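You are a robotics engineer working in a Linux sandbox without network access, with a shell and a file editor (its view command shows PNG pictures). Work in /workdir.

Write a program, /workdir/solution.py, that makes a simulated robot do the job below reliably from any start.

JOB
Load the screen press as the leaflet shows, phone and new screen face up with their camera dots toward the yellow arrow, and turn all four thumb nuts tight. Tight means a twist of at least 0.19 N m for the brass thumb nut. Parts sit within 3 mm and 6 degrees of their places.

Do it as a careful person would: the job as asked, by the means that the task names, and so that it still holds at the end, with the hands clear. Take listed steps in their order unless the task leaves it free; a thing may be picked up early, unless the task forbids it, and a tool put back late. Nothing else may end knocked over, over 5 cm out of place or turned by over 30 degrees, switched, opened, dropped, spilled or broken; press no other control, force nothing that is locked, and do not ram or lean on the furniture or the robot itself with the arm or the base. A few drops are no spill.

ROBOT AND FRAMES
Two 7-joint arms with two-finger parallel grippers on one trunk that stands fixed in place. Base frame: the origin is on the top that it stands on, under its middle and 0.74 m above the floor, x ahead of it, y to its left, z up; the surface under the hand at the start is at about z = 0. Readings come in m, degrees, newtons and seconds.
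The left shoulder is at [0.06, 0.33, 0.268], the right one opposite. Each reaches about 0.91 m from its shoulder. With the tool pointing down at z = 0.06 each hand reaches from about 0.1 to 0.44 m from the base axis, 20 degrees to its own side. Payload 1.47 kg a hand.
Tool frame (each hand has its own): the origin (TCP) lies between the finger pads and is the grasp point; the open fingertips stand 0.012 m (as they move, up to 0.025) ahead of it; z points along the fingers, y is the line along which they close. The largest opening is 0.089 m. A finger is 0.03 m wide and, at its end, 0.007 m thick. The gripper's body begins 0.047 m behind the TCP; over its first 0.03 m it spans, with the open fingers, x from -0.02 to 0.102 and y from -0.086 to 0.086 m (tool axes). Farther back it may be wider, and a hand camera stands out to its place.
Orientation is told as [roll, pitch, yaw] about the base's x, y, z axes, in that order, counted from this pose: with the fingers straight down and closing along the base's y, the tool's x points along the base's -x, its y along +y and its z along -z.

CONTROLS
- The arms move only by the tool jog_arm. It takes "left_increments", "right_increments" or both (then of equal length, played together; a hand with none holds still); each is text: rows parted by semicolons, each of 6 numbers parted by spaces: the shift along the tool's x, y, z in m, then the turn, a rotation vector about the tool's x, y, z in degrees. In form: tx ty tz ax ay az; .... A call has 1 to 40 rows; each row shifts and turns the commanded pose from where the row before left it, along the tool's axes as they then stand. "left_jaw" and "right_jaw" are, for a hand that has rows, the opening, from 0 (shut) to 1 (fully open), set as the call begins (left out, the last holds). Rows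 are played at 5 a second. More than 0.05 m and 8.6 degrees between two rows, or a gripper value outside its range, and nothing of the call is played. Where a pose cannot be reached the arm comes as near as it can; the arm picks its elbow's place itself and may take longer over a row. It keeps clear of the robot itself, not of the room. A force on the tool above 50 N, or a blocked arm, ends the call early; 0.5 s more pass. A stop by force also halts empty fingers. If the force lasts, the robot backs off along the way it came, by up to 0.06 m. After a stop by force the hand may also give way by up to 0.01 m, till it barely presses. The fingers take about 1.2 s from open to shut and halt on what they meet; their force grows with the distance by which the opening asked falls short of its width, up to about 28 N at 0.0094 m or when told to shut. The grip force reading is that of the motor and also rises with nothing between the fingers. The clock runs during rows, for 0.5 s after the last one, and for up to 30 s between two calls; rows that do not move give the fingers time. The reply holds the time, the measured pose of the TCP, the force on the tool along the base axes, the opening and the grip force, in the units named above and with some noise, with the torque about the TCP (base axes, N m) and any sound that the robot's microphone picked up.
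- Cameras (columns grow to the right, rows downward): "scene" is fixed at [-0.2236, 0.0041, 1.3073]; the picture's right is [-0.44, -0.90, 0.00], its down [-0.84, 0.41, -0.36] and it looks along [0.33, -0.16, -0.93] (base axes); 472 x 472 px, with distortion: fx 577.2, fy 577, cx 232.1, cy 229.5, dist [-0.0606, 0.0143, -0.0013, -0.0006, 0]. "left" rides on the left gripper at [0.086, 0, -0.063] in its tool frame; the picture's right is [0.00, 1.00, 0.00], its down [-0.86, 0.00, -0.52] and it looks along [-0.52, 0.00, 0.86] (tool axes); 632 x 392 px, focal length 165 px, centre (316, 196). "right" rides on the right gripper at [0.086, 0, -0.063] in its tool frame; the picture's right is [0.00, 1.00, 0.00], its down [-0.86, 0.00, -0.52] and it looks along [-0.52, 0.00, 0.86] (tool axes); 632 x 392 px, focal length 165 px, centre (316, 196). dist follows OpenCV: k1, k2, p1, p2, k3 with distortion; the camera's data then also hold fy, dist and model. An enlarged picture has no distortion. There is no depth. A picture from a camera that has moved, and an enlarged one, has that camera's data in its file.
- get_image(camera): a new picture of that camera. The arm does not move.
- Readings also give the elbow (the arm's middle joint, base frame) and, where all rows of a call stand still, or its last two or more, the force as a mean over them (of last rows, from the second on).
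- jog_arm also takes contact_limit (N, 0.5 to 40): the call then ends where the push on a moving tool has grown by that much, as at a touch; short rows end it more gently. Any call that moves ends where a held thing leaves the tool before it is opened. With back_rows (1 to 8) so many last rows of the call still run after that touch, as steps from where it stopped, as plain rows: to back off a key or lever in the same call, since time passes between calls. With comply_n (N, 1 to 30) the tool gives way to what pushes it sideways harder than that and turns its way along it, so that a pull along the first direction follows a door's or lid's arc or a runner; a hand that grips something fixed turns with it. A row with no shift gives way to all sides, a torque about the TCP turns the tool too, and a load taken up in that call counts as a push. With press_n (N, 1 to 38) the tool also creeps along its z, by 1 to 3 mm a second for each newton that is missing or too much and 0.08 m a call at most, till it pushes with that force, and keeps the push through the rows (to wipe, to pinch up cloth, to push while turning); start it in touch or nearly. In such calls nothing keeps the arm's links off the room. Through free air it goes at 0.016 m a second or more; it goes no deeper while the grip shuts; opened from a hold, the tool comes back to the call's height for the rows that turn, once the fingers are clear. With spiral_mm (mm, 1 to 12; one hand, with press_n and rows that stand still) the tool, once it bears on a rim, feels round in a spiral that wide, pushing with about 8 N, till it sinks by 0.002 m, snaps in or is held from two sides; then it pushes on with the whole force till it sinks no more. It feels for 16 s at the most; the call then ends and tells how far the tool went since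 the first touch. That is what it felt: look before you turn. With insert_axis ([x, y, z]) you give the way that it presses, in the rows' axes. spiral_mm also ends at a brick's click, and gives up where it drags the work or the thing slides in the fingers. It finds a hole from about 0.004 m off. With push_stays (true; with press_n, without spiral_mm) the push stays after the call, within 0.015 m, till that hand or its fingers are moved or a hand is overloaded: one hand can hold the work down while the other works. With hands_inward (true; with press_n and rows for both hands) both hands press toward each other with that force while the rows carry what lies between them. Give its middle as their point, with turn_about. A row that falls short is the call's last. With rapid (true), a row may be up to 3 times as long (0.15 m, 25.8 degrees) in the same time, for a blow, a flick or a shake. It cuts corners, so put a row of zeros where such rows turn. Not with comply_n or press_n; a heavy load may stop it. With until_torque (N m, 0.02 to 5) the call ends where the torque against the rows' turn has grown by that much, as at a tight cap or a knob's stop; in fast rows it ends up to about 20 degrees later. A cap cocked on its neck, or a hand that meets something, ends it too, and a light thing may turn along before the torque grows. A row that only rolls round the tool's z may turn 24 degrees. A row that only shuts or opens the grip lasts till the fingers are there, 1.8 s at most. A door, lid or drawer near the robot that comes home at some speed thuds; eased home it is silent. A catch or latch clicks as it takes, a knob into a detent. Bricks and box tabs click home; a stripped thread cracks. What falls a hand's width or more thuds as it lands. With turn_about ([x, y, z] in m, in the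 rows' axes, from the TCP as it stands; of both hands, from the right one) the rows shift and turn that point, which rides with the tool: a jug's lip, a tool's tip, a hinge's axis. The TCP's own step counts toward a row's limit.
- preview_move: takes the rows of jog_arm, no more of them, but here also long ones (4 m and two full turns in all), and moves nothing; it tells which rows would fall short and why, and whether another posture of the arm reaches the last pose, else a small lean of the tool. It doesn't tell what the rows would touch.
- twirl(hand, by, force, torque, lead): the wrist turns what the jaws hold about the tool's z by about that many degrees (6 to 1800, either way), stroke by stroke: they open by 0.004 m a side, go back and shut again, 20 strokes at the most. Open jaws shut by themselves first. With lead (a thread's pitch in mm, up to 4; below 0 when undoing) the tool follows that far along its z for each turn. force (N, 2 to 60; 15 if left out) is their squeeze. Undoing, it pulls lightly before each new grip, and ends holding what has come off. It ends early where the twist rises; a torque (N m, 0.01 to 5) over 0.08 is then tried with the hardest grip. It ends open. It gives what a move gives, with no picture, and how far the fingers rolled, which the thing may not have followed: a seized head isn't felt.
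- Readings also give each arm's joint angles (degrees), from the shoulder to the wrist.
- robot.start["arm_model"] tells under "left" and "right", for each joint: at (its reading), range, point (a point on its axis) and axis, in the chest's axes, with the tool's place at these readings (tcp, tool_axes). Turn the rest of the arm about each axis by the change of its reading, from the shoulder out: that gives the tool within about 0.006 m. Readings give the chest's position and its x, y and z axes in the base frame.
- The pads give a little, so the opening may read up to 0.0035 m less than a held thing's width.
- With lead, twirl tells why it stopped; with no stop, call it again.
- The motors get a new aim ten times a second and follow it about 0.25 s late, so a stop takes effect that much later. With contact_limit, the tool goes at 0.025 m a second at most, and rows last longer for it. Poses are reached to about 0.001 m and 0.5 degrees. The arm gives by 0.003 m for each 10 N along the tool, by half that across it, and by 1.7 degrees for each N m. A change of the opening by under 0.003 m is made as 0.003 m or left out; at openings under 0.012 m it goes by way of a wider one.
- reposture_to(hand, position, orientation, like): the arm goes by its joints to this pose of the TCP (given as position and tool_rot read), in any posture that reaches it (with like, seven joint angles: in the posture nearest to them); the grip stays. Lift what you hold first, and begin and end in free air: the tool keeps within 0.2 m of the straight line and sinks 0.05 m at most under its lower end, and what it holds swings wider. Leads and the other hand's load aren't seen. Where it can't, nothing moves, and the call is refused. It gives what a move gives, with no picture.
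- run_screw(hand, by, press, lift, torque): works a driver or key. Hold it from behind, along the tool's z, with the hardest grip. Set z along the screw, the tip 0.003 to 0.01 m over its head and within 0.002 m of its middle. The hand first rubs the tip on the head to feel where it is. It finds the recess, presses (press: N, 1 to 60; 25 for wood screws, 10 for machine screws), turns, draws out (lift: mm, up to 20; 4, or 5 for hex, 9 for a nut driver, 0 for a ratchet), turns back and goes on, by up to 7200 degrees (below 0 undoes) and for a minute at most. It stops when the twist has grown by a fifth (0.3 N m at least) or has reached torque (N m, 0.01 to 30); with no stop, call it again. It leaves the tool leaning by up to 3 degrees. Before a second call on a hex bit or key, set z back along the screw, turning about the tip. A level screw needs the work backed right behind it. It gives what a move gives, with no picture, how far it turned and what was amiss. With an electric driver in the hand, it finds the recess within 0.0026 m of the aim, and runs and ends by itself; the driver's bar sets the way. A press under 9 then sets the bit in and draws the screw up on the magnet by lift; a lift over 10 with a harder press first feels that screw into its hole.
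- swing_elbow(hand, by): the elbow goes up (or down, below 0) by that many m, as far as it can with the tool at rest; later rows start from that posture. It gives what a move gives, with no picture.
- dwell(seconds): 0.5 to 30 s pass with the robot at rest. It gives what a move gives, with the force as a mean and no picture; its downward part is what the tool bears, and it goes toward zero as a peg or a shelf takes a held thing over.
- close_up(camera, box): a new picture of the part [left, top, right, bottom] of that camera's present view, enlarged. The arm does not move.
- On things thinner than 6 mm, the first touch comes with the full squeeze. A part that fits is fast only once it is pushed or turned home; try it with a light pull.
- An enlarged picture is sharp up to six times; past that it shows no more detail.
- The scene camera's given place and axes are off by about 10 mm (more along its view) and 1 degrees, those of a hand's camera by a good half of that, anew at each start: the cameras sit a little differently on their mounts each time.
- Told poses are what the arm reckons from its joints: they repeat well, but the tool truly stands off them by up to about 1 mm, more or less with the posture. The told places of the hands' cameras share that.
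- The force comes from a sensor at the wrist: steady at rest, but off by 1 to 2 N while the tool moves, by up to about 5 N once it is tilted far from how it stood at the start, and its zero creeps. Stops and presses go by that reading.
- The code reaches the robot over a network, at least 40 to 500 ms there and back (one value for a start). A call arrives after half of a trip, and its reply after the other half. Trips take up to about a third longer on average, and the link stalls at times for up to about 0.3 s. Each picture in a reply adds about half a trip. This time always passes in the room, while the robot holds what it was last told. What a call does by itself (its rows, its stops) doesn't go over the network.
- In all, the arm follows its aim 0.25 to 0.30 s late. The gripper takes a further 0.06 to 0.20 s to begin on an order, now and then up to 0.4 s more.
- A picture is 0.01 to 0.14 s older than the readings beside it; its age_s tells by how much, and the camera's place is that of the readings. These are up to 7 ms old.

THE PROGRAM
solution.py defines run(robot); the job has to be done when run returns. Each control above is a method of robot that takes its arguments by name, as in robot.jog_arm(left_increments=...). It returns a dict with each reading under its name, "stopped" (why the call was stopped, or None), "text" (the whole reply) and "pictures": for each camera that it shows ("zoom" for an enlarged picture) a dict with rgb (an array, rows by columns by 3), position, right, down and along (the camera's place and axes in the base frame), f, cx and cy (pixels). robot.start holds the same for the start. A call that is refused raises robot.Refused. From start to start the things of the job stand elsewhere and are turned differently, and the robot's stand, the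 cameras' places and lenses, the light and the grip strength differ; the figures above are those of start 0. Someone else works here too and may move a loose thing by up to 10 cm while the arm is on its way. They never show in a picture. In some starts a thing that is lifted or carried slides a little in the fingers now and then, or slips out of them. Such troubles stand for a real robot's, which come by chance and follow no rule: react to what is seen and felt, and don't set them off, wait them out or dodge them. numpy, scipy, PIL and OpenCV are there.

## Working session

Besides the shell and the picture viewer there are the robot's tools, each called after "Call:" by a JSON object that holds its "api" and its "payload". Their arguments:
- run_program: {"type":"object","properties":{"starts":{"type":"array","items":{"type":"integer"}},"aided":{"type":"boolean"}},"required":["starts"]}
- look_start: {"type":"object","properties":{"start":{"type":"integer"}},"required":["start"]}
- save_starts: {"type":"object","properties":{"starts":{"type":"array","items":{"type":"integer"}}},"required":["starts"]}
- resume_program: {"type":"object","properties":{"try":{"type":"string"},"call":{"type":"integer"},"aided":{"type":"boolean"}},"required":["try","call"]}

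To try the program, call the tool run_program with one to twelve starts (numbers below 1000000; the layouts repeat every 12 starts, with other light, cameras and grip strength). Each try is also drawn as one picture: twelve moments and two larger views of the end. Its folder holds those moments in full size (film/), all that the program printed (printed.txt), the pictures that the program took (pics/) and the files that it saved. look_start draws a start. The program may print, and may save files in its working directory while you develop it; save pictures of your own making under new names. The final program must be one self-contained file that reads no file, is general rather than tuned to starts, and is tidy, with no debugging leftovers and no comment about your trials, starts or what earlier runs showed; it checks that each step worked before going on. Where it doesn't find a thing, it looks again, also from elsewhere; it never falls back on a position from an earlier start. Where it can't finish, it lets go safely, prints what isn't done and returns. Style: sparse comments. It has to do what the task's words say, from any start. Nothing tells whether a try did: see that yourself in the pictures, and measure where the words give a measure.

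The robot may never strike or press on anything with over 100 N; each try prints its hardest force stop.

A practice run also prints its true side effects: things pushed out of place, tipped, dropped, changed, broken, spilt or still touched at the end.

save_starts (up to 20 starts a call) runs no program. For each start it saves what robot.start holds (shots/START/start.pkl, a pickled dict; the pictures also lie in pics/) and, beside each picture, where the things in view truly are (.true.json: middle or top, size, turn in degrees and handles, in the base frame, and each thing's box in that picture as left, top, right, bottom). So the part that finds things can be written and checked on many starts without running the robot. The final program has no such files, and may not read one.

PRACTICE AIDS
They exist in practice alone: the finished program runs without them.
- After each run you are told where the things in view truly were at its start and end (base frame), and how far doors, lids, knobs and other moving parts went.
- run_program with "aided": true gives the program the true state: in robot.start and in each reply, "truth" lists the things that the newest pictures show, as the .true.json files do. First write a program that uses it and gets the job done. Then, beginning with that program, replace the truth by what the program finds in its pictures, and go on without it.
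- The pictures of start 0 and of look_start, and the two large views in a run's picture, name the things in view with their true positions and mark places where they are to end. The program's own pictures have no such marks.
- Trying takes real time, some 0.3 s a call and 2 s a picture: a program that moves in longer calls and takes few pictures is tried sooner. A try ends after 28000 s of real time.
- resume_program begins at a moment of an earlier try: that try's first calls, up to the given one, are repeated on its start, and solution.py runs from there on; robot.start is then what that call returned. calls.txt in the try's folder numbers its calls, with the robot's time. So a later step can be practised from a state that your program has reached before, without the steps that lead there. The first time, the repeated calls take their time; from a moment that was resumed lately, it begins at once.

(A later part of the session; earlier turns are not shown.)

```bash
cd /workdir && wc -l src/*.py dev/*.py && cat build.sh && cat src/a_motion.py
```

```text
   418 src/a_motion.py
    95 src/b_camera.py
   305 src/c_parts.py
   194 src/d_find.py
    50 src/dev.py
   703 src/e_job.py
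     6 dev/after.py
    59 dev/collect.py
    63 dev/data.py
    40 dev/drops.py
     5 dev/ed.py
    10 dev/endtruth.py
    27 dev/ex_cam.py
    56 dev/ex_kin.py
    52 dev/ex_lib.py
    16 dev/fake.py
    16 dev/held.py
     7 dev/last.py
     8 dev/lower.py
    17 dev/mont.py
    14 dev/probe.py
     9 dev/seq.py
     7 dev/show.py
     6 dev/state.py
    24 dev/t1.py
    22 dev/t10.py
    15 dev/t11.py
    21 dev/t12.py
     5 dev/t13.py
    18 dev/t14.py
     9 dev/t15.py
     9 dev/t16.py
     7 dev/t17.py
    13 dev/t18.py
    15 dev/t19.py
    11 dev/t2.py
    14 dev/t20.py
    12 dev/t21.py
    22 dev/t22.py
     5 dev/t23.py
    18 dev/t24.py
    23 dev/t25.py
    11 dev/t26.py
     8 dev/t27.py
    12 dev/t28.py
    15 dev/t3.py
    34 dev/t4.py
    26 dev/t5.py
    27 dev/t6.py
    12 dev/t7.py
    19 dev/t8.py
     6 dev/t9.py
    10 dev/trace.py
  2626 total
#!/bin/bash
cd /workdir
if [ "$1" = final ]; then cat src/[a-z]_*.py | grep -v '#DEV' | sed -E 's/^    (.*)  #DEDENT$/\1/' > solution.py
else cat src/[a-z]_*.py src/dev.py $1 > solution.py; fi
python -m py_compile solution.py && wc -l solution.py
"""Load the screen press as its leaflet shows and tighten the four thumb nuts."""
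import collections
import contextlib
import functools
import itertools
import math
import re

import cv2
import numpy as np
from scipy.ndimage import gaussian_filter1d, map_coordinates
from scipy.optimize import least_squares
from scipy.spatial.transform import Rotation

UP = np.array([0., 0., 1.])
OPEN = .0889
HOVER = .125
CLUTTER = .066
Pose = collections.namedtuple('Pose', 'p R')


class Trouble(Exception):
    """A step did not work, but may be tried again."""


class Unreachable(Trouble):
    """The arm has no way to a pose."""


class Hopeless(Exception):
    """The job cannot go on."""


def unit(v):
    return v / np.linalg.norm(v, axis=-1, keepdims=True)


def wrap(a):
    return (a + 180) % 360 - 180


def turn(axis, degrees):
    return Rotation.from_rotvec(np.radians(degrees) * np.asarray(axis, float)).as_matrix()


def angle_of(R):
    return math.degrees(Rotation.from_matrix(R).magnitude())


def heading(v):
    return math.degrees(math.atan2(v[1], v[0]))


def level(degrees):
    return np.array([math.cos(math.radians(degrees)), math.sin(math.radians(degrees)), 0.])


def tool_axes(side, lean=0.):
    """Fingers down and the camera toward the heading `side`; `lean` tips the body that way too."""
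    return turn(UP, side) @ turn([0, 1, 0], lean) @ np.diag([1., -1., -1.])


def tip_depth(opening):
    """How far the fingertips stand ahead of the TCP."""
    return math.sqrt(.055 ** 2 - (.0355 - (OPEN - opening) / 2) ** 2) - .0300


# ---------------------------------------------------------------- kinematics

SHOULDER = {'left': np.array([.06, .33, .268]), 'right': np.array([.06, -.33, .268])}
SENSE = {'left': -1, 'right': 1}
UPPER, FORE = np.array([.0525, 0, .293]), np.array([-.0775, 0, .3425])
WRIST_OFFSET, HAND_LENGTH = .076, .2468
LOW = np.array([-175, -116, -175, -3, -175, -95, -175.])
HIGH = np.array([175, 118, 175, 181, 175, 178, 175.])
PLAIN, FOLDED = (0, 25, -25), (-150, -142, -160, -168, -130, -115)
HOME = {'left': np.array([.33, .36, .18]), 'right': np.array([.28, -.54, .18])}


def forward(name, q):
    """TCP, tool axes and balls (x, y, z, radius) round the links, for rows of joint angles."""
    q = np.radians(np.atleast_2d(q))
    R, frames = np.eye(3), []
    for j in range(7):
        R = R @ Rotation.from_rotvec(q[:, j, None] * ([0, 1, 0] if j % 2 else SENSE[name] * UP)).as_matrix()
        frames.append(R)
    shoulder = SHOULDER[name]
    elbow = shoulder + frames[2] @ UPPER
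    wrist = elbow + frames[3] @ FORE
    neck = wrist - WRIST_OFFSET * frames[5][:, :, 0]
    links = ((shoulder, 0, [(0, s * .045, 0, .06) for s in (-1, 1)]),
             (shoulder, 2, [(0, 0, z, .058) for z in (.1, .2)]),
             (elbow, 3, [(0, s * .045, 0, .058) for s in (-1, 1)] + [(-.0775, 0, z, .052) for z in (.06, .15, .24)]),
             (wrist, 4, [(0, s * .045, 0, .05) for s in (-1, 1)]),
             (neck, 6, [(0, 0, z, .045) for z in (0, .05, .1)]))
    balls = [np.c_[base + frames[j] @ b[:3], np.full(len(q), b[3])] for base, j, some in links for b in some]
    return neck + HAND_LENGTH * R[:, :, 2], R * [-1, -1, 1], np.stack(balls, 1)


def inverse(name, p, R, swivel):
    """Joint angles for a pose. The wrist stands `swivel` degrees round the tool from the shoulder's side."""
    sense, z = SENSE[name], R[:, 2]
    neck = p - HAND_LENGTH * z
    back = (SHOULDER[name] - neck) * [1, 1, 0]
    aside = turn(-z, swivel * sense) @ unit(back - z * (back @ z))
    wrist, axis6 = neck + WRIST_OFFSET * aside, np.cross(z, aside)
    span = np.linalg.norm(wrist - SHOULDER[name])
    upper, fore = np.linalg.norm(UPPER), np.linalg.norm(FORE)
    if not abs(upper - fore) < span < upper + fore:
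        return []
    line = (wrist - SHOULDER[name]) / span
    bend = math.acos((span ** 2 + fore ** 2 - upper ** 2) / (2 * span * fore)) + math.atan2(-FORE[0], FORE[2])
    flat = line - axis6 * (line @ axis6)
    c = math.cos(bend) / np.linalg.norm(flat)
    if abs(c) > 1:
        return []
    across = math.sqrt(1 - c * c) * np.cross(axis6, unit(flat))
    axis5 = c * unit(flat) - across * np.sign(across[2])
    axis4 = unit(np.cross(line, axis5))
    elbow = wrist - FORE[2] * axis5 - FORE[0] * np.cross(axis4, axis5)
    axis3 = turn(axis4, -math.degrees(math.atan2(UPPER[0], UPPER[2]))) @ unit(elbow - SHOULDER[name])

    def angle(a, b, axis):
        return math.degrees(math.atan2(np.cross(a, b) @ axis, a @ b))

    rest = [angle(axis3, axis5, axis4) % 360, sense * angle(axis4, axis6, axis5), angle(axis5, z, axis6),
            sense * angle(axis6, -R[:, 1], z)]
    axis2 = unit(np.cross(UP, axis3))
    found = [np.r_[sense * angle(np.array([0, 1., 0]), a, UP), angle(UP, axis3, a), sense * angle(a, axis4, axis3), rest]
             for a in (-axis2, axis2)]
    q = min(found, key=lambda q: abs(q[0]) + abs(q[2]))
    return [q] if (q > LOW + 4).all() and (q < HIGH - [5, 5, 5, 3, 5, 5, 8]).all() else []


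def finger_points(opening):
    tip, y = tip_depth(opening), opening / 2
    side = [(x, y + t, tip - up) for x in np.linspace(-.015, .015, 7)
            for t, up in ((.001, 0), (.007, 0), (.007, .007), (.0125, .013), (.0125, .025), (.0125, .036), (.019, .046))]
    return np.array([(a, s * b, c) for a, b, c in side for s in (-1, 1)])


def body_points(opening):
    points = [(x * half, y, z) for half, z in ((.02, -.042), (.026, -.07), (.034, -.1))
              for x in (-1, 1) for y in np.linspace(-.052, .052, 5)]
    points += [(0, s * (.054 + .37 * opening), -.035 - .35 * opening) for s in (-1, 1)]
    points += [(x, y, z) for x, z in ((.075, -.055), (.102, -.047), (.106, -.075), (.09, -.12), (.06, -.13))
               for y in (-.018, .018)]
    points += [(-.055, y, z) for y in (-.015, .015) for z in (-.08, -.12)]
    return np.array(points)


def box_distance(P, middle, half):
    d = np.abs(P - middle) - half
    return np.linalg.norm(np.maximum(d, 0), axis=-1) + np.minimum(d.max(-1), 0)


def post_distance(P, xy, radius, top):
    d = np.stack([np.linalg.norm(P[..., :2] - xy[:2], axis=-1) - radius, P[..., 2] - top], -1)
    return np.linalg.norm(np.maximum(d, 0), axis=-1) + np.minimum(d.max(-1), 0)


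def trunk_distance(P):
    """Distance from the robot's mast, and from the columns of its arms with the space that it keeps round them."""
    x, y, z = np.moveaxis(P, -1, 0)
    gaps = [np.hypot(x + .015 + .25 * np.maximum(z - .125, 0), y) - .024, post_distance(P, np.zeros(2), .052, .05),
            post_distance(P, np.zeros(2), .042, .09), box_distance(P, [-.019, 0, .106], [.091, .027, .022])]
    for base in SHOULDER.values():
        guard = np.minimum(post_distance(P, base, .08, .1), post_distance(P, base, .069, .13))
        gaps += [post_distance(P, base, .065, .014), post_distance(P, base, .048, .33), np.maximum(guard, .033 - z),
                 box_distance(P, base * [1, 1, 0] + [-.06, 0, .02], [.045, .03, .03])]
    return np.min(gaps, 0)


class Room:
    """What stands fixed round the arms."""
    LEAFLET_WIDTH, LEAFLET_HEIGHT, LEAFLET_SLOPE = .43, .262, 58.

    def __init__(self):
        self.leaflet = None

    def leaflet_distance(self, P):
        foot, facing, half = (np.array([.43, -.15, 0]), 0., .33) if self.leaflet is None else self.leaflet
        d = (P - foot) @ turn(UP, facing)
        slope = level(self.LEAFLET_SLOPE)
        d = np.stack([d[..., 2] * slope[0] - d[..., 0] * slope[1], np.abs(d[..., 1]) - half,
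                      d[..., 2] - self.LEAFLET_HEIGHT], -1)
        return np.linalg.norm(np.maximum(d, 0), axis=-1) + np.minimum(d.max(-1), 0)

    def distance(self, P):
        """Distance from the walls, the furniture behind and the leaflet."""
        x, y, z = np.moveaxis(P, -1, 0)
        return np.min([.625 - x, y + .82, .56 - y, np.maximum(x + .15, z - .36), self.leaflet_distance(P)], 0)

    def shows(self, camera, P):
        """Whether points lie on the bench with nothing fixed in front of them."""
        ray = P[..., None, :] + np.linspace(0, .8, 12)[:, None] * (camera - P[..., None, :])
        gap = np.minimum(self.distance(ray), trunk_distance(ray)).min(-1)
        return (gap > 0) & (P[..., 0] > -.13) & (P[..., 1] < .325)


def row_text(rows):
    return '; '.join(' '.join('%.6f' % v for v in row) for row in rows)


class Arm:
    def __init__(self, robot, name, room):
        self.robot, self.name, self.room = robot, name, room
        self.other = None
        self.load = np.empty((0, 3))
        self.parked = forward(name, self.home_posture(PLAIN if name == 'left' else FOLDED))[2][0]
        self.read(robot.start)
        self.jaw = self.opening

    def read(self, reply):
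        name = self.name
        self.reply = reply
        self.p = np.array(reply[name + '_position'], float)
        self.R = Rotation.from_euler('xyz', reply[name + '_tool_rot'], degrees=True).as_matrix() * [-1, 1, -1]
        self.q = np.array(reply[name + '_joint angles'], float)
        self.opening = reply[name + '_opening']
        self.force = np.array(reply.get(name + '_mean force', reply[name + '_force']), float)
        self.torque = np.array(reply[name + '_wrist_torque'], float)
        return reply

    @property
    def pose(self):
        return Pose(self.p, self.R)

    def distance(self, P):
        """Distance of points from the room, the trunk and the other arm, which waits at its home."""
        balls = self.other.parked
        other = (np.linalg.norm(P[..., None, :] - balls[:, :3], axis=-1) - balls[:, 3]).min(-1) - .04
        return np.min([self.room.distance(P) - .008, trunk_distance(P), other], 0)

    def hand_points(self, p, R, opening):
        points = np.r_[body_points(opening), finger_points(opening)[::5], self.load]
        return p[:, None] + points @ R.transpose(0, 2, 1)

    def clearance(self, q, opening):
        """Least distance from anything, for each row of joint angles."""
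        p, R, balls = forward(self.name, q)
        P, links = self.hand_points(p, R, opening), balls[:, 4:]
        fixed = np.minimum(self.distance(links[..., :3]) - links[..., 3], links[..., 2] - .12).min(1)
        end = np.concatenate([np.dstack([P, np.zeros(P.shape[:2])]), balls[:, 9:]], 1)
        own = np.linalg.norm(end[:, :, None, :3] - balls[:, None, :4, :3], axis=-1) - end[..., 3:] - balls[:, None, :4, 3]
        fore = np.linalg.norm(P[:, :, None] - balls[:, None, 6:9, :3], axis=-1) - balls[:, None, 6:9, 3]
        return np.min([self.distance(P).min(1), fixed, own.min((1, 2)) + .004, fore.min((1, 2)) + .004], 0)

    def posture(self, poses, wrists, opening=None):
        """A posture for the first pose from which the others can be reached as well; or None."""
        for swivel in wrists:
            found = []
            for p, R in poses:
                found += inverse(self.name, p, R, swivel)
            if len(found) == len(poses) and np.ptp(found, axis=0)[6] < 90:
                if self.clearance(np.array(found), opening or self.opening).min() > 0:
                    return found[0]

    @staticmethod
    def wrists_of(q):
        return FOLDED if abs(q[4]) > 90 else PLAIN

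    def polar(self, pose):
        """A pose as bearing and distance from the shoulder, height, the camera's heading and the tool's tilt."""
        d, tilt = pose.p - SHOULDER[self.name], Rotation.align_vectors(pose.R[:, 2], -UP)[0]
        return np.r_[heading(d), np.hypot(*d[:2]), pose.p[2], heading(tilt.inv().apply(pose.R[:, 0])),
                     tilt.as_rotvec(degrees=True)[:2]]

    def last_joint(self, state):
        """About where the last joint would stand at a polar pose."""
        d = state - self.polar(self.pose)
        return self.q[6] - SENSE[self.name] * (d[3] - d[0])

    def path(self, stops, pace=1.):
        """Places and axes of the rows that lead evenly through some polar poses."""
        states = []
        for a, b in zip(stops, stops[1:]):
            d = b - a
            length = np.linalg.norm([math.radians(d[0]) * max(a[1], b[1]), d[1], d[2]])
            states += list(np.linspace(a, b, int(max(length / .035, np.linalg.norm(d[3:]) / 7.8) / pace) + 2)[1:])
        places = [SHOULDER[self.name] * [1, 1, 0] + s[1] * level(s[0]) + s[2] * UP for s in states]
        return np.array(places), np.array([turn([s[4], s[5], 0], 1) @ tool_axes(s[3]) for s in states])

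    def gaps(self, stops):
        """The clearance of the hand along a path."""
        return self.distance(self.hand_points(*self.path([stops[0]] + stops), self.opening)).min(1)

    def ways_out(self, state):
        """Lists of polar poses that lead from one into the open."""
        x, y, z = self.path([state, state])[0][0]
        wide = self.polar(Pose(np.array([np.clip(x, .26, .31), y, max(z, HOVER)]), tool_axes(0)))
        outward = state + [0, max(0, .2 - state[1]), 0, 0, 0, 0]
        return [[]] + [first + [wide + [0, 0, 0, state[3] + along, 0, 0]]
                       for first in ([], [outward]) for along in {0, round(wide[0] - state[0])}]

    def routes(self, goal, last_joint):
        """The clear routes to a pose, the shorter ones first."""
        start, end = self.polar(self.pose), self.polar(goal)
        end[3] += 360 * round(SENSE[self.name] * (self.last_joint(end) - last_joint) / 360)
        routes = [[start, *a, *b[::-1], end] for a in self.ways_out(start) for b in self.ways_out(end)]
        for stops in sorted(routes, key=lambda stops: len(self.path(stops, 2)[0]) + len(stops)):
            if all(abs(self.last_joint(stop)) < 178 for stop in stops[1:-1]):
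                gaps = self.gaps(stops)
                if gaps.min() > min(.008, gaps[0] - .001, gaps[-1] - .001):
                    yield stops

    def can_follow(self, places, axes):
        """Whether the robot itself finds all these poses in reach."""
        text = self.robot.preview_move(**{self.name + '_increments': row_text(self.rows(places, axes))})['text']
        if 'fall short' in text: log('preview', self.name, self.q.round(), len(places), places[-1].round(3), round(heading(axes[-1][:, 0])), text[:REFUSAL].replace('\n', ' '))  #DEV
        return 'fall short' not in text

    def try_routes(self, goal, last_joint, then=()):
        for stops in itertools.islice(self.routes(goal, last_joint), 3):
            places, axes = self.path(stops, 3)
            if self.can_follow([*places, *then], [*axes] + [goal.R] * len(then)):
                stopped = self.follow(*self.path(stops, 1 if not len(self.load) else .8))['stopped']
                if stopped:
                    raise Trouble(stopped)
                if np.linalg.norm(self.p - goal.p) > .005: log('fell short', self.name, self.q, goal.p, self.p)  #DEV
                return np.linalg.norm(self.p - goal.p) < .01
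        return False

    def travel(self, goal, q, then=()):
        """Go through free air to a pose for which q is a posture, provided that the places `then` are in reach from it."""
        wrists = self.wrists_of(q)
        if wrists is self.wrists_of(self.q) and self.try_routes(goal, q[6], then):
            return
        if not (self.reposture(wrists) and self.try_routes(goal, q[6], then)):
            raise Unreachable('the %s arm finds no way' % self.name)

    def park(self, last_joint=None):
        if last_joint is None and np.linalg.norm(self.p - HOME[self.name]) < .02:
            return
        last_joint = np.clip(self.q[6], -120, 120) if last_joint is None else last_joint
        home = self.polar(Pose(HOME[self.name], tool_axes(0)))
        goal = Pose(HOME[self.name], tool_axes(SENSE[self.name] * (self.last_joint(home) - last_joint)))
        if not self.try_routes(goal, last_joint):
            self.go(np.r_[self.p[:2], max(self.p[2], goal.p[2])])
            self.swing(self.home_posture(self.wrists_of(self.q)))

    def home_posture(self, wrists):
        side = heading(HOME[self.name] - SHOULDER[self.name]) + wrists[0] * SENSE[self.name]
        return inverse(self.name, HOME[self.name], tool_axes(side), wrists[0])[0]

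    def reposture(self, wrists):
        """Take up the standard posture in the open; tells whether that changed anything."""
        q = self.home_posture(wrists)
        if np.abs(q - self.q).max() < 10:
            return False
        self.park(q[6])
        self.swing(q)
        return True

    def swing(self, q):
        """Go by the joints to a posture, in short stretches where the robot refuses a long one."""
        (p,), (R,), _ = forward(self.name, q)
        angles = Rotation.from_matrix(R * [-1, 1, -1]).as_euler('xyz', degrees=True)
        try:
            self.read(self.robot.reposture_to(hand=self.name, position=p.tolist(), orientation=angles.tolist(), like=q.tolist()))
        except self.robot.Refused:
            log('refused', self.name, self.q.round(), q.round(), p.round(3))  #DEV
            if np.abs(q - self.q).max() < 25:
                raise Unreachable('the %s arm is refused its way' % self.name) from None
            self.swing((self.q + q) / 2)
            self.swing(q)
        if np.abs(q - self.q).max() > 25: log('other posture', self.name, q.round(), self.q)  #DEV
        if self.reply['stopped']:
            raise Trouble(self.reply['stopped'])

    def jog(self, rows, **options):
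        return self.read(self.robot.jog_arm(**{self.name + '_increments': row_text(rows)}, **options))

    def rows(self, places, axes):
        poses = [self.pose, *zip(places, axes)]
        return [np.r_[(b - a) @ A, Rotation.from_matrix(A.T @ B).as_rotvec(degrees=True)]
                for (a, A), (b, B) in zip(poses, poses[1:])]

    def follow(self, places, axes, rest=1, **options):
        """Jog through a row of poses."""
        rows = self.rows(places, axes) + [np.zeros(6)] * rest
        for first in range(0, len(rows), 40):
            if self.jog(rows[first:first + 40], **options)['stopped']:
                break
        return self.reply

    def roll(self, degrees):
        """Turn the tool about its own axis."""
        count = int(abs(degrees) / 16) + 1
        if self.jog([[0, 0, 0, 0, 0, degrees / count]] * count + [np.zeros(6)])['stopped']:
            raise Trouble(self.reply['stopped'])

    def move(self, p, R=None, step=.03, **options):
        """Go in a straight line; returns why the move was stopped, if it was."""
        spin = np.zeros(3) if R is None else Rotation.from_matrix(self.R.T @ R).as_rotvec(degrees=True)
        n = int(max(np.linalg.norm(p - self.p) / step, np.linalg.norm(spin) / 7)) + 1
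        shares = np.arange(1, n + 1) / n
        return self.follow([self.p + t * (p - self.p) for t in shares], [self.R @ turn(spin, t) for t in shares],
                           **options)['stopped']

    def go(self, p, R=None, **options):
        stopped = self.move(p, R, **options)
        if stopped or np.linalg.norm(self.p - p) > .005:
            raise Trouble(stopped or 'the %s arm fell short' % self.name)

    def settle(self, p, R, within=.0002):
        for _ in range(4):
            if np.linalg.norm(self.p - p) < within and angle_of(self.R.T @ R) < .25:
                break
            self.go(p, R, rest=2)

    def rest(self):
        self.jog([np.zeros(6)] * 3)

    def grip(self, opening):
        self.jaw = float(np.clip(opening, 0, OPEN))
        rows = 3 + int(abs(self.opening - self.jaw) / .014)
        self.jog([np.zeros(6)] * rows, **{self.name + '_jaw': self.jaw / OPEN})
```

```bash
cd /workdir && cat src/b_camera.py src/c_parts.py
```

```text
# ---------------------------------------------------------------- cameras

def picture_axes(picture):
    return Rotation.from_matrix(np.array([picture['right'], picture['down'], picture['along']], float).T).as_matrix()


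class Eye:
    """A hand's camera, with the correction (shift and turn) of its told place and of its colours."""

    def __init__(self, arm):
        picture = arm.robot.start['pictures'][arm.name]
        self.arm = arm
        self.size = np.array(picture['rgb'].shape[1::-1])
        self.f, self.centre = picture['f'], np.array([picture['cx'], picture['cy']])
        self.place = (picture['position'] - arm.p) @ arm.R
        self.axes = arm.R.T @ picture_axes(picture)
        self.offset = np.zeros(6)
        self.gains = np.ones(3, np.float32)

    def look(self, at=None, zoom=1.6):
        """An enlarged picture round a point, or of what lies under the camera."""
        arm, half = self.arm, self.size / zoom / 2
        middle = self.centre * [1, 0]
        if at is not None:
            d = ((at - arm.p) @ arm.R - self.place) @ self.axes - self.offset[:3]
            middle = self.centre + self.f * d[:2] / max(d[2], .01)
        middle = np.clip(middle, half, self.size - half)
        reply = arm.robot.close_up(camera=arm.name, box=np.r_[middle - half, middle + half].round(2).tolist())
        self.truth = reply.get('truth')  #DEV
        return View(reply['pictures']['zoom'], self)


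def balance(eye, views):
    """Set the camera's colours so that the bench is grey."""
    rgb = np.concatenate([view.rgb[::4, ::4].reshape(-1, 3) for view in views]) + 1.
    rgb = rgb[(rgb.min(1) > 35) & (rgb.max(1) < 230)]
    eye.gains = np.median(rgb.mean(1, keepdims=True) / rgb, 0).astype(np.float32)
    for view in views:
        view.__dict__.pop('tones', None)


class View:
    """A picture and the camera that took it."""

    def __init__(self, picture, eye):
        self.eye = eye
        self.rgb = picture['rgb']
        self.f, self.centre = picture['f'], np.array([picture['cx'], picture['cy']]) - .5
        self.told = np.array(picture['position'], float), picture_axes(picture)
        R = self.told[1] @ eye.axes.T
        self.tool, self.opening = Pose(self.told[0] - R @ eye.place, R), eye.arm.opening
        self.correct()
        keep(self)  #DEV

    def correct(self):
        (p, R), offset = self.told, self.eye.offset
        self.p, self.R = p + R @ offset[:3], R @ Rotation.from_rotvec(offset[3:]).as_matrix()
        return self

    def tones(self):
        """Lightness, red against green and yellow against blue, as logarithms, which shadows change little."""
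        logs = np.log(cv2.GaussianBlur(self.rgb * self.eye.gains, (0, 0), .7) + 8)
        return logs @ np.array([[1 / 3, 1, .5], [1 / 3, -1, .5], [1 / 3, 0, -1]], np.float32)

    def pixel(self, P):
        d = (P - self.p) @ self.R
        return self.centre + self.f * d[..., :2] / np.maximum(d[..., 2:], 1e-3)

    def point(self, uv, z):
        """Where the ray through a pixel meets the height z."""
        ray = np.concatenate([uv - self.centre, np.full_like(uv[..., :1], self.f)], -1) @ self.R.T
        return self.p + ray * (z - self.p[2]) / np.minimum(ray[..., 2:], -1e-3)

    def grain(self, P):
        """The size of a pixel at a point."""
        return (P - self.p) @ self.R[:, 2] / self.f

    def sees(self, P):
        """Whether points are in the picture and not behind the gripper."""
        uv = self.pixel(P)
        seen = ((uv > 2) & (uv < np.array(self.rgb.shape[1::-1]) - 3)).all(-1)
        (p, R), opening = self.tool, self.opening
        camera, d = (self.p - p) @ R, (P - self.p) @ R
        for x in (.016, 0, -.016):
            share = (x - camera[0]) / np.minimum(d[..., 0], -1e-6)
            y, z = np.abs(camera[1] + share * d[..., 1]) - opening / 2, camera[2] + share * d[..., 2] - tip_depth(opening)
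            seen &= ~((share < 1) & (z < .001) & ((y > .0005) & (y < .009 - .5 * z) | (z < -.055)))
        return seen

    def sample(self, uv):
        grid = uv.reshape(len(uv), -1, 2).astype(np.float32)
        return cv2.remap(self.tones, grid, None, cv2.INTER_LINEAR, borderMode=cv2.BORDER_REPLICATE).reshape(*uv.shape[:-1], 3)


# ---------------------------------------------------------------- shapes and their outlines

def circle(radius, z=0., count=24):
    return np.array([radius * level(360 * k / count) + z * UP for k in range(count)])


def solid(*profile):
    return np.concatenate([circle(radius, z) for radius, z in profile])


def slab(length, width, corner, *heights):
    rim = [corner * level(a) + np.sign(level(quarter + 45)) * [length / 2 - corner, width / 2 - corner, 0]
           for quarter in range(0, 360, 90) for a in range(quarter, quarter + 91, 30)]
    return np.concatenate([rim + z * UP for z in heights])


class Kind:
    """A sort of part. Its hull is round its middle, with z up; `hue` is its angle in the plane of the tones."""

    def __init__(self, name, count, hull, hue=None, rest=0., label=None):
        self.name, self.count, self.hull, self.hue, self.rest, self.label = name, count, hull, hue, rest, label
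        self.length, self.width, self.height = np.ptp(hull, axis=0)
        self.round = self.length < 1.1 * self.width
        self.tint = None if hue is None else np.r_[0, level(hue)[:2]]


def sheet(name, height, hue=None, label=None):
    return Kind(name, 1, slab(.124, .058, .008, -height / 2, height / 2), hue, RISER, label)


RED, ORANGE, YELLOW = 35, 60, 84
LIGHT = np.array([1., 0, 0])
TRAY, RISER = .005, .013
CAMERA_DOT = circle(.0046) + [.0517, 0, 0]
PEG = Kind('red peg', 4, solid((.003, -.0155), (.004, -.0145), (.004, .0105), (.0022, .0155)), RED)
SLEEVE = Kind('white sleeve', 4, solid((.007, -.0125), (.007, .0125)))
NUT = Kind('thumb nut', 4, solid((.006, -.0065), (.0132, -.0025), (.0132, .0065)), 77)
TOKEN = Kind('job token', 1, solid((.013, -.0025), (.013, .0025)), ORANGE, RISER)
BAR = Kind('cross bar', 2, slab(.118, .018, .003, -.004, .004), -178, RISER)
MAT = sheet('bed mat', .003, -127)
PHONE = sheet('phone', .008, label=(-.049, 0, ORANGE))
SCREEN = sheet('new screen', .002, label=(.054, -.019, RED))
PAD = sheet('cushion pad', .004, YELLOW)
PLATE = sheet('pressure plate', .008)
RING = Kind('ring', 4, circle(.0062), RED)
SHEETS = MAT, PHONE, SCREEN, PAD, PLATE
KINDS = *SHEETS, BAR, PEG, SLEEVE, NUT, TOKEN


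class Part:
    def __init__(self, kind, p, R=np.eye(3)):
        self.kind, self.p, self.R = kind, np.array(p, float), R
        self.match, self.tries = 0., 0

    def at(self, P):
        return self.p + np.asarray(P) @ self.R.T

    def within(self, frame):
        """This part, given in the frame of another part or of a tool, in the base frame."""
        return Part(self.kind, frame.p + frame.R @ self.p, frame.R @ self.R)

    def seen_from(self, frame):
        return Part(self.kind, (self.p - frame.p) @ frame.R, frame.R.T @ self.R)

    @property
    def upright(self):
        return self.R[2, 2] > .7

    @property
    def astray(self):
        """Whether it lies otherwise than parts are laid out."""
        rests = (self.kind.rest,) if self.kind.rest else (0, TRAY)
        return self.R[2, 2] < .999 or min(abs(self.foot - rest) for rest in rests) > .0022

    @property
    def foot(self):
        return self.at(self.kind.hull)[:, 2].min()

    def edges(self):
        """Convex sets of points whose outline shows, each with the tones that fall across it (None for any)."""
        kind = self.kind
        if kind is SLEEVE and abs(self.R[2, 2]) > .5:
            return [(kind.hull, None), (circle(.007, .0125), None), (circle(.0035, .0125), None)]
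        if kind is NUT and self.upright:
            return [(kind.hull, kind.tint), (circle(.003, .0065), -LIGHT)]
        rim = kind.hull[kind.hull[:, 2] > 0] if kind in (PHONE, PLATE) else kind.hull
        return [(rim, kind.tint)] + [(CAMERA_DOT + kind.height / 2 * UP, LIGHT)] * bool(kind.label)

    def distance(self, P):
        kind = self.kind
        d = (P - self.p) @ self.R - (kind.hull[:, 2].max() - kind.height / 2) * UP
        if kind.round:
            return post_distance(np.abs(d), np.zeros(2), kind.width / 2, kind.height / 2)
        return box_distance(d, 0, np.array([kind.length, kind.width, kind.height]) / 2)

    def covers(self, other):
        """Whether the two would take the same place on the bench."""
        return any((a.distance(b.at(np.r_[b.kind.hull * .7, np.zeros((1, 3))]) * [1, 1, 0] + a.p * UP) < 0).any()
                   for a, b in ((self, other), (other, self)))

    def clashes(self, other):
        """Whether the two cannot both be there, since neither lies on top of the other."""
        if self.kind is not other.kind and (self.astray or other.astray):
            tall = [part for part in (self, other) if part.kind in (PEG, STUD, SLEEVE) and part.upright]
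            if len(tall) == 1 and self.kind.round != other.kind.round and PRESS not in (self.kind, other.kind):
                return False
            low, high = sorted((self, other), key=lambda part: part.p[2])
            if low.distance(high.p) > .4 * min(high.kind.height, high.kind.width) - .001:
                return False
        return self.covers(other)


def is_near(part, target):
    """Whether a part sits well within the bounds of its place."""
    turned = min(angle_of(part.R @ turn(UP, a) @ target.R.T) for a in (0, 180 * (not part.kind.label)))
    return np.linalg.norm(part.p - target.p) < .0025 and (part.upright if part.kind.round else turned < 3.5)


def outline(view, P, count):
    """Points spread along the outline of a convex body, and its outward directions in the picture."""
    order = cv2.convexHull(view.pixel(P).astype(np.float32), returnPoints=False)[:, 0]
    P = P[np.r_[order, order[0]]]
    sides = np.diff(view.pixel(P), axis=0) + 1e-9
    run = np.r_[0, np.cumsum(np.linalg.norm(sides, axis=1))]
    at = (np.arange(count) + .5) / count * run[-1]
    points = np.stack([np.interp(at, run, column) for column in P.T], 1)
    outward = unit(sides[np.searchsorted(run, at) - 1][:, ::-1] * [1, -1])
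    seen = view.sees(points)
    return points[seen], outward[seen]


def seek_edges(view, points, swell, outward, tint, reach):
    """How far along each direction the clearest edge lies, in pixels, and the height of its step."""
    grain = np.median(view.grain(points))
    blur, reach = max(1., .0002 / grain), max(2., reach / grain)
    t = np.arange(-int(2 * reach + 6 * blur), int(2 * reach + 6 * blur) + 1) / 2
    tones = view.sample(view.pixel(points)[:, None] + (t[:, None] + swell) * outward[:, None])
    steps = -gaussian_filter1d(tones, 2 * blur, axis=1, order=1) * 7 * blur
    steps = np.linalg.norm(steps, axis=2) if tint is None else steps @ tint
    peaks = np.zeros_like(steps)
    peaks[:, 1:-1] = (steps[:, 1:-1] > steps[:, :-2]) & (steps[:, 1:-1] >= steps[:, 2:])
    merit = peaks * np.clip(steps, 0, .8) * np.clip(1.3 - (t / reach) ** 2, 0, None)
    k, row = merit[:, 1:-1].argmax(1) + 1, np.arange(len(points))
    a, b, c = steps[row, k - 1], steps[row, k], steps[row, k + 1]
    return t[k] + np.clip((a - c) / np.minimum(a - 2 * b + c, -1e-9), -1, 1) / 4, b * (merit[row, k] > 0)


STANDING = (.01, .01, .003, 0, 0, .2)


def fit(part, views, reach=.004, freedom=STANDING, axes=np.eye(3)):
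    """The part moved onto its edges. `freedom` tells how far it may shift along and turn about `axes`."""
    loops = list(itertools.product(views, part.edges()))
    scales = np.r_[freedom, np.full(len(loops), .25)]
    x, fitted = np.zeros(len(scales)), Part(part.kind, part.p, part.R)
    for share in (1, .7, .4, .25, .25):
        rows = []
        for k, (view, (points, tint)) in enumerate(loops):
            points, outward = outline(view, fitted.at(points), 48)
            if len(points) < 6:
                continue
            swell = x[6 + k] * scales[6 + k]
            miss, step = seek_edges(view, points, swell, outward, tint, reach * share)
            ways = [np.broadcast_to(a, points.shape) for a in axes.T] + [np.cross(a, points - fitted.p) for a in axes.T]
            slopes = ((view.pixel(points + 1e-5 * np.array(ways)) - view.pixel(points)) * outward).sum(2).T * 1e5
            slack = np.maximum(.8, .0003 / view.grain(points))
            rows.append(np.c_[miss / slack, step, np.c_[slopes, np.eye(len(loops))[[k] * len(points)]] / slack[:, None]])
        if not rows:
            return fitted
        rows = np.concatenate(rows)
        miss, step, J, change = rows[:, 0], rows[:, 1], rows[:, 2:] * scales, np.zeros(len(x))
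        for width in (8, 4, 2, 1.5, 1.5):
            weight = np.clip(step / .3, 0, 1) / (1 + ((miss - J @ change) / width) ** 2) ** 2
            change = np.linalg.solve(J.T * weight @ J + np.eye(len(x)), J.T * weight @ miss - x)
        x += change
        fitted.p = part.p + axes @ (x * scales)[:3]
        fitted.R = Rotation.from_rotvec(axes @ (x * scales)[3:6]).as_matrix() @ part.R
    support = np.clip(step / .2 - .25, 0, 1) * np.exp(-((miss - J @ change) / 1.5) ** 2)
    fitted.match = support.sum() / max(len(support), .75 * 48 * len(loops))
    return fitted


def has_hue(tones, hue, least=.55):
    along, across = np.moveaxis(tones[..., 1:] @ turn(UP, hue)[:2, :2], -1, 0)
    return (along > least) & (np.abs(across) < .16 * along + .02)


def blobs(view, hue, z, least=.55):
    """Middle, length, width and heading of the patches of a hue, taken to lie at the height z."""
    mask = has_hue(view.tones, hue, least).astype(np.uint8)
    for contour in cv2.findContours(mask, cv2.RETR_EXTERNAL, cv2.CHAIN_APPROX_NONE)[0]:
        if len(contour) > 7:
            P = view.point(contour[:, 0].astype(float), z)
            middle, sides, angle = cv2.minAreaRect(P[:, :2].astype(np.float32) * 1000)
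            yield np.r_[np.array(middle) / 1000, z], max(sides) / 1000, min(sides) / 1000, angle + 90 * (sides[1] > sides[0])


# ---------------------------------------------------------------- the press

BED = .016
HOLES = np.array([[-.0665, -.018, 0], [-.026, -.0335, 0], [.026, .0335, 0], [.0665, .018, 0]])
STUDS = np.array([[-.045, -.049, 0], [.045, -.049, 0], [-.045, .049, 0], [.045, .049, 0]])
STUD_TOP = .0625
PIN = np.array([-.08, .042, 0])
ARROW = np.array([.079, -.01, 0])
PRESS = Kind('press', 1, slab(.19, .13, .008, -BED, 0))
STUD = Kind('stud', 4, solid((.003, BED - STUD_TOP), (.003, STUD_TOP - BED)))


def find_press(view):
    """The press, told by its four red rings and its yellow arrow, with the rings found; or None."""
    rings = np.array([p for p, length, _, _ in blobs(view, RED, BED, .22) if .008 < length < .022])
    best = None
    for a, b in itertools.permutations(rings, 2):
        scale = np.linalg.norm(a - b) / np.linalg.norm(HOLES[0] - HOLES[3])
        if abs(scale - 1) < .25:
            press = Part(PRESS, (a + b) / 2, turn(UP, heading(a - b) - heading(HOLES[0])))
            misses = np.linalg.norm(press.at(scale * HOLES)[:, None] - rings, axis=2)
            arrow = has_hue(view.sample(view.pixel(press.at(scale * ARROW + circle(.003, count=8)))), YELLOW - 3, .3)
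            press.match = np.exp(-(misses.min(1) / .005) ** 2).mean()
            if arrow.mean() > .5 and press.match > (.7 if best is None else best[0].match):
                best = press, rings[misses.argmin(1)]
    return best


def find_ring(view, p):
    return fit(Part(RING, p), [view], .0012, (.003, .003, 0, 0, 0, 0))


def calibrate(eye, views):
    """Correct the camera from views of the press; returns the press as this arm's joints tell its place."""
    found = [(view, *press) for view, press in zip(views, map(find_press, views)) if press]
    if len(found) < 3:
        raise Trouble('the %s camera does not make out the press' % eye.arm.name)
    sightings = [(view, hole, view.pixel(ring)) for view, _, rings in found for hole, ring in zip(HOLES, rings)]
    guess = found[0][1]

    def placed(x):
        eye.offset = x[:6]
        for view in views:
            view.correct()
        return Part(PRESS, guess.p + [x[6], x[7], 0], Rotation.from_rotvec(x[8:]).as_matrix() @ guess.R)

    def misses(x):
        press = placed(x)
        return np.concatenate([(view.pixel(press.at(hole)) - uv) / .4 for view, hole, uv in sightings]
                              + [x[:3] / .015, x[3:6] / .02, x[8:10] / .003])

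    x = least_squares(misses, np.r_[eye.offset, np.zeros(5)], x_scale=.001, loss='soft_l1').x
    rings = [(view, hole, find_ring(view, placed(x).at(hole))) for view in views for hole in HOLES]
    sightings = [(view, hole, view.pixel(ring.p)) for view, hole, ring in rings if ring.match > .6]
    if len(sightings) < 12:
        raise Trouble('the views of the press disagree')
    x = least_squares(misses, x, x_scale=.001, loss='soft_l1').x
    press = placed(x)
    log('calibrated', eye.arm.name, len(sightings), (x[:3] * 1e3).round(1), np.degrees(x[3:6]).round(2), press.p, round(heading(press.R[:, 0]), 2), np.degrees(x[8:10]).round(2), 'rms', (misses(x)[:-8].std() * .4).round(2))  #DEV
    calibrate.res = [(hole, view.point(uv, press.at(hole)[2]) - press.at(hole)) for view, hole, uv in sightings]  #DEV
    return Part(PRESS, press.p, turn(UP, heading(press.R[:, 0])))


class Marks:
    """The lettering and the arrow on the press, by which it can be found when its holes are covered."""
    BOXES = np.array([[[-.092, -.058], [-.077, .02]], [[.069, -.028], [.094, .008]]])
    CELL = .0004

    def __init__(self, press, views):
        self.patches = []
        for box in self.BOXES:
            seen = np.array([self.flat(view, press, box, 0, 1) for view in views])
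            seen -= seen.mean((1, 2), keepdims=True)
            self.patches.append(np.median(seen / (seen.std((1, 2), keepdims=True) + .01), 0))

    def flat(self, view, press, box, reach, step):
        x, y = (low + self.CELL * step * np.arange(-reach, (high - low) / self.CELL / step + reach - .001) for low, high in box.T)
        P = press.at(np.dstack([*np.meshgrid(x, y, indexing='ij'), np.zeros((len(x), len(y)))]))
        return cv2.GaussianBlur(view.sample(view.pixel(P))[..., 0], (0, 0), 1.2 / step ** .5)

    def scores(self, view, press, mark, reach, step=1):
        """How well a mark fits, for shifts of the press by up to `reach` cells each way."""
        light = self.flat(view, press, self.BOXES[mark], reach, step)
        light += np.random.default_rng(0).normal(0, .02, light.shape)
        return cv2.matchTemplate(light, self.patches[mark][::step, ::step].copy(), cv2.TM_CCOEFF_NORMED)

    def middle(self, press, mark):
        return press.at(np.r_[self.BOXES[mark].mean(0), 0])

    def confirm(self, view, press, mark):
        scores = self.scores(view, press, mark, 12)
        log('   mark', mark, (np.array(np.unravel_index(scores.argmax(), scores.shape)) - 12) * .4, scores.max().round(2))  #DEV
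        return scores[8:-8, 8:-8].max() > max(.58, scores.max() - .01)

    def locate(self, views, press):
        """The press, sought round a guess; its match is that of the less clear mark."""
        for reach, step, angles in (110, 3, np.arange(-90, 90, 2)), (8, 1, np.arange(-2.4, 2.5, .2)):
            found = []
            for angle in angles:
                turned = Part(PRESS, press.p, press.R @ turn(UP, angle))
                both = np.array([np.max([self.scores(view, turned, mark, reach, step) for view in views], 0) for mark in (0, 1)])
                k = np.unravel_index(both.sum(0).argmax(), both.shape[1:])
                turned.p, turned.match = turned.at(np.r_[np.array(k) - reach, 0] * step * self.CELL), both[:, k[0], k[1]].min()
                found.append((both[:, k[0], k[1]].sum(), turned))
            press = max(found, key=lambda pair: pair[0])[1]
        return press
```

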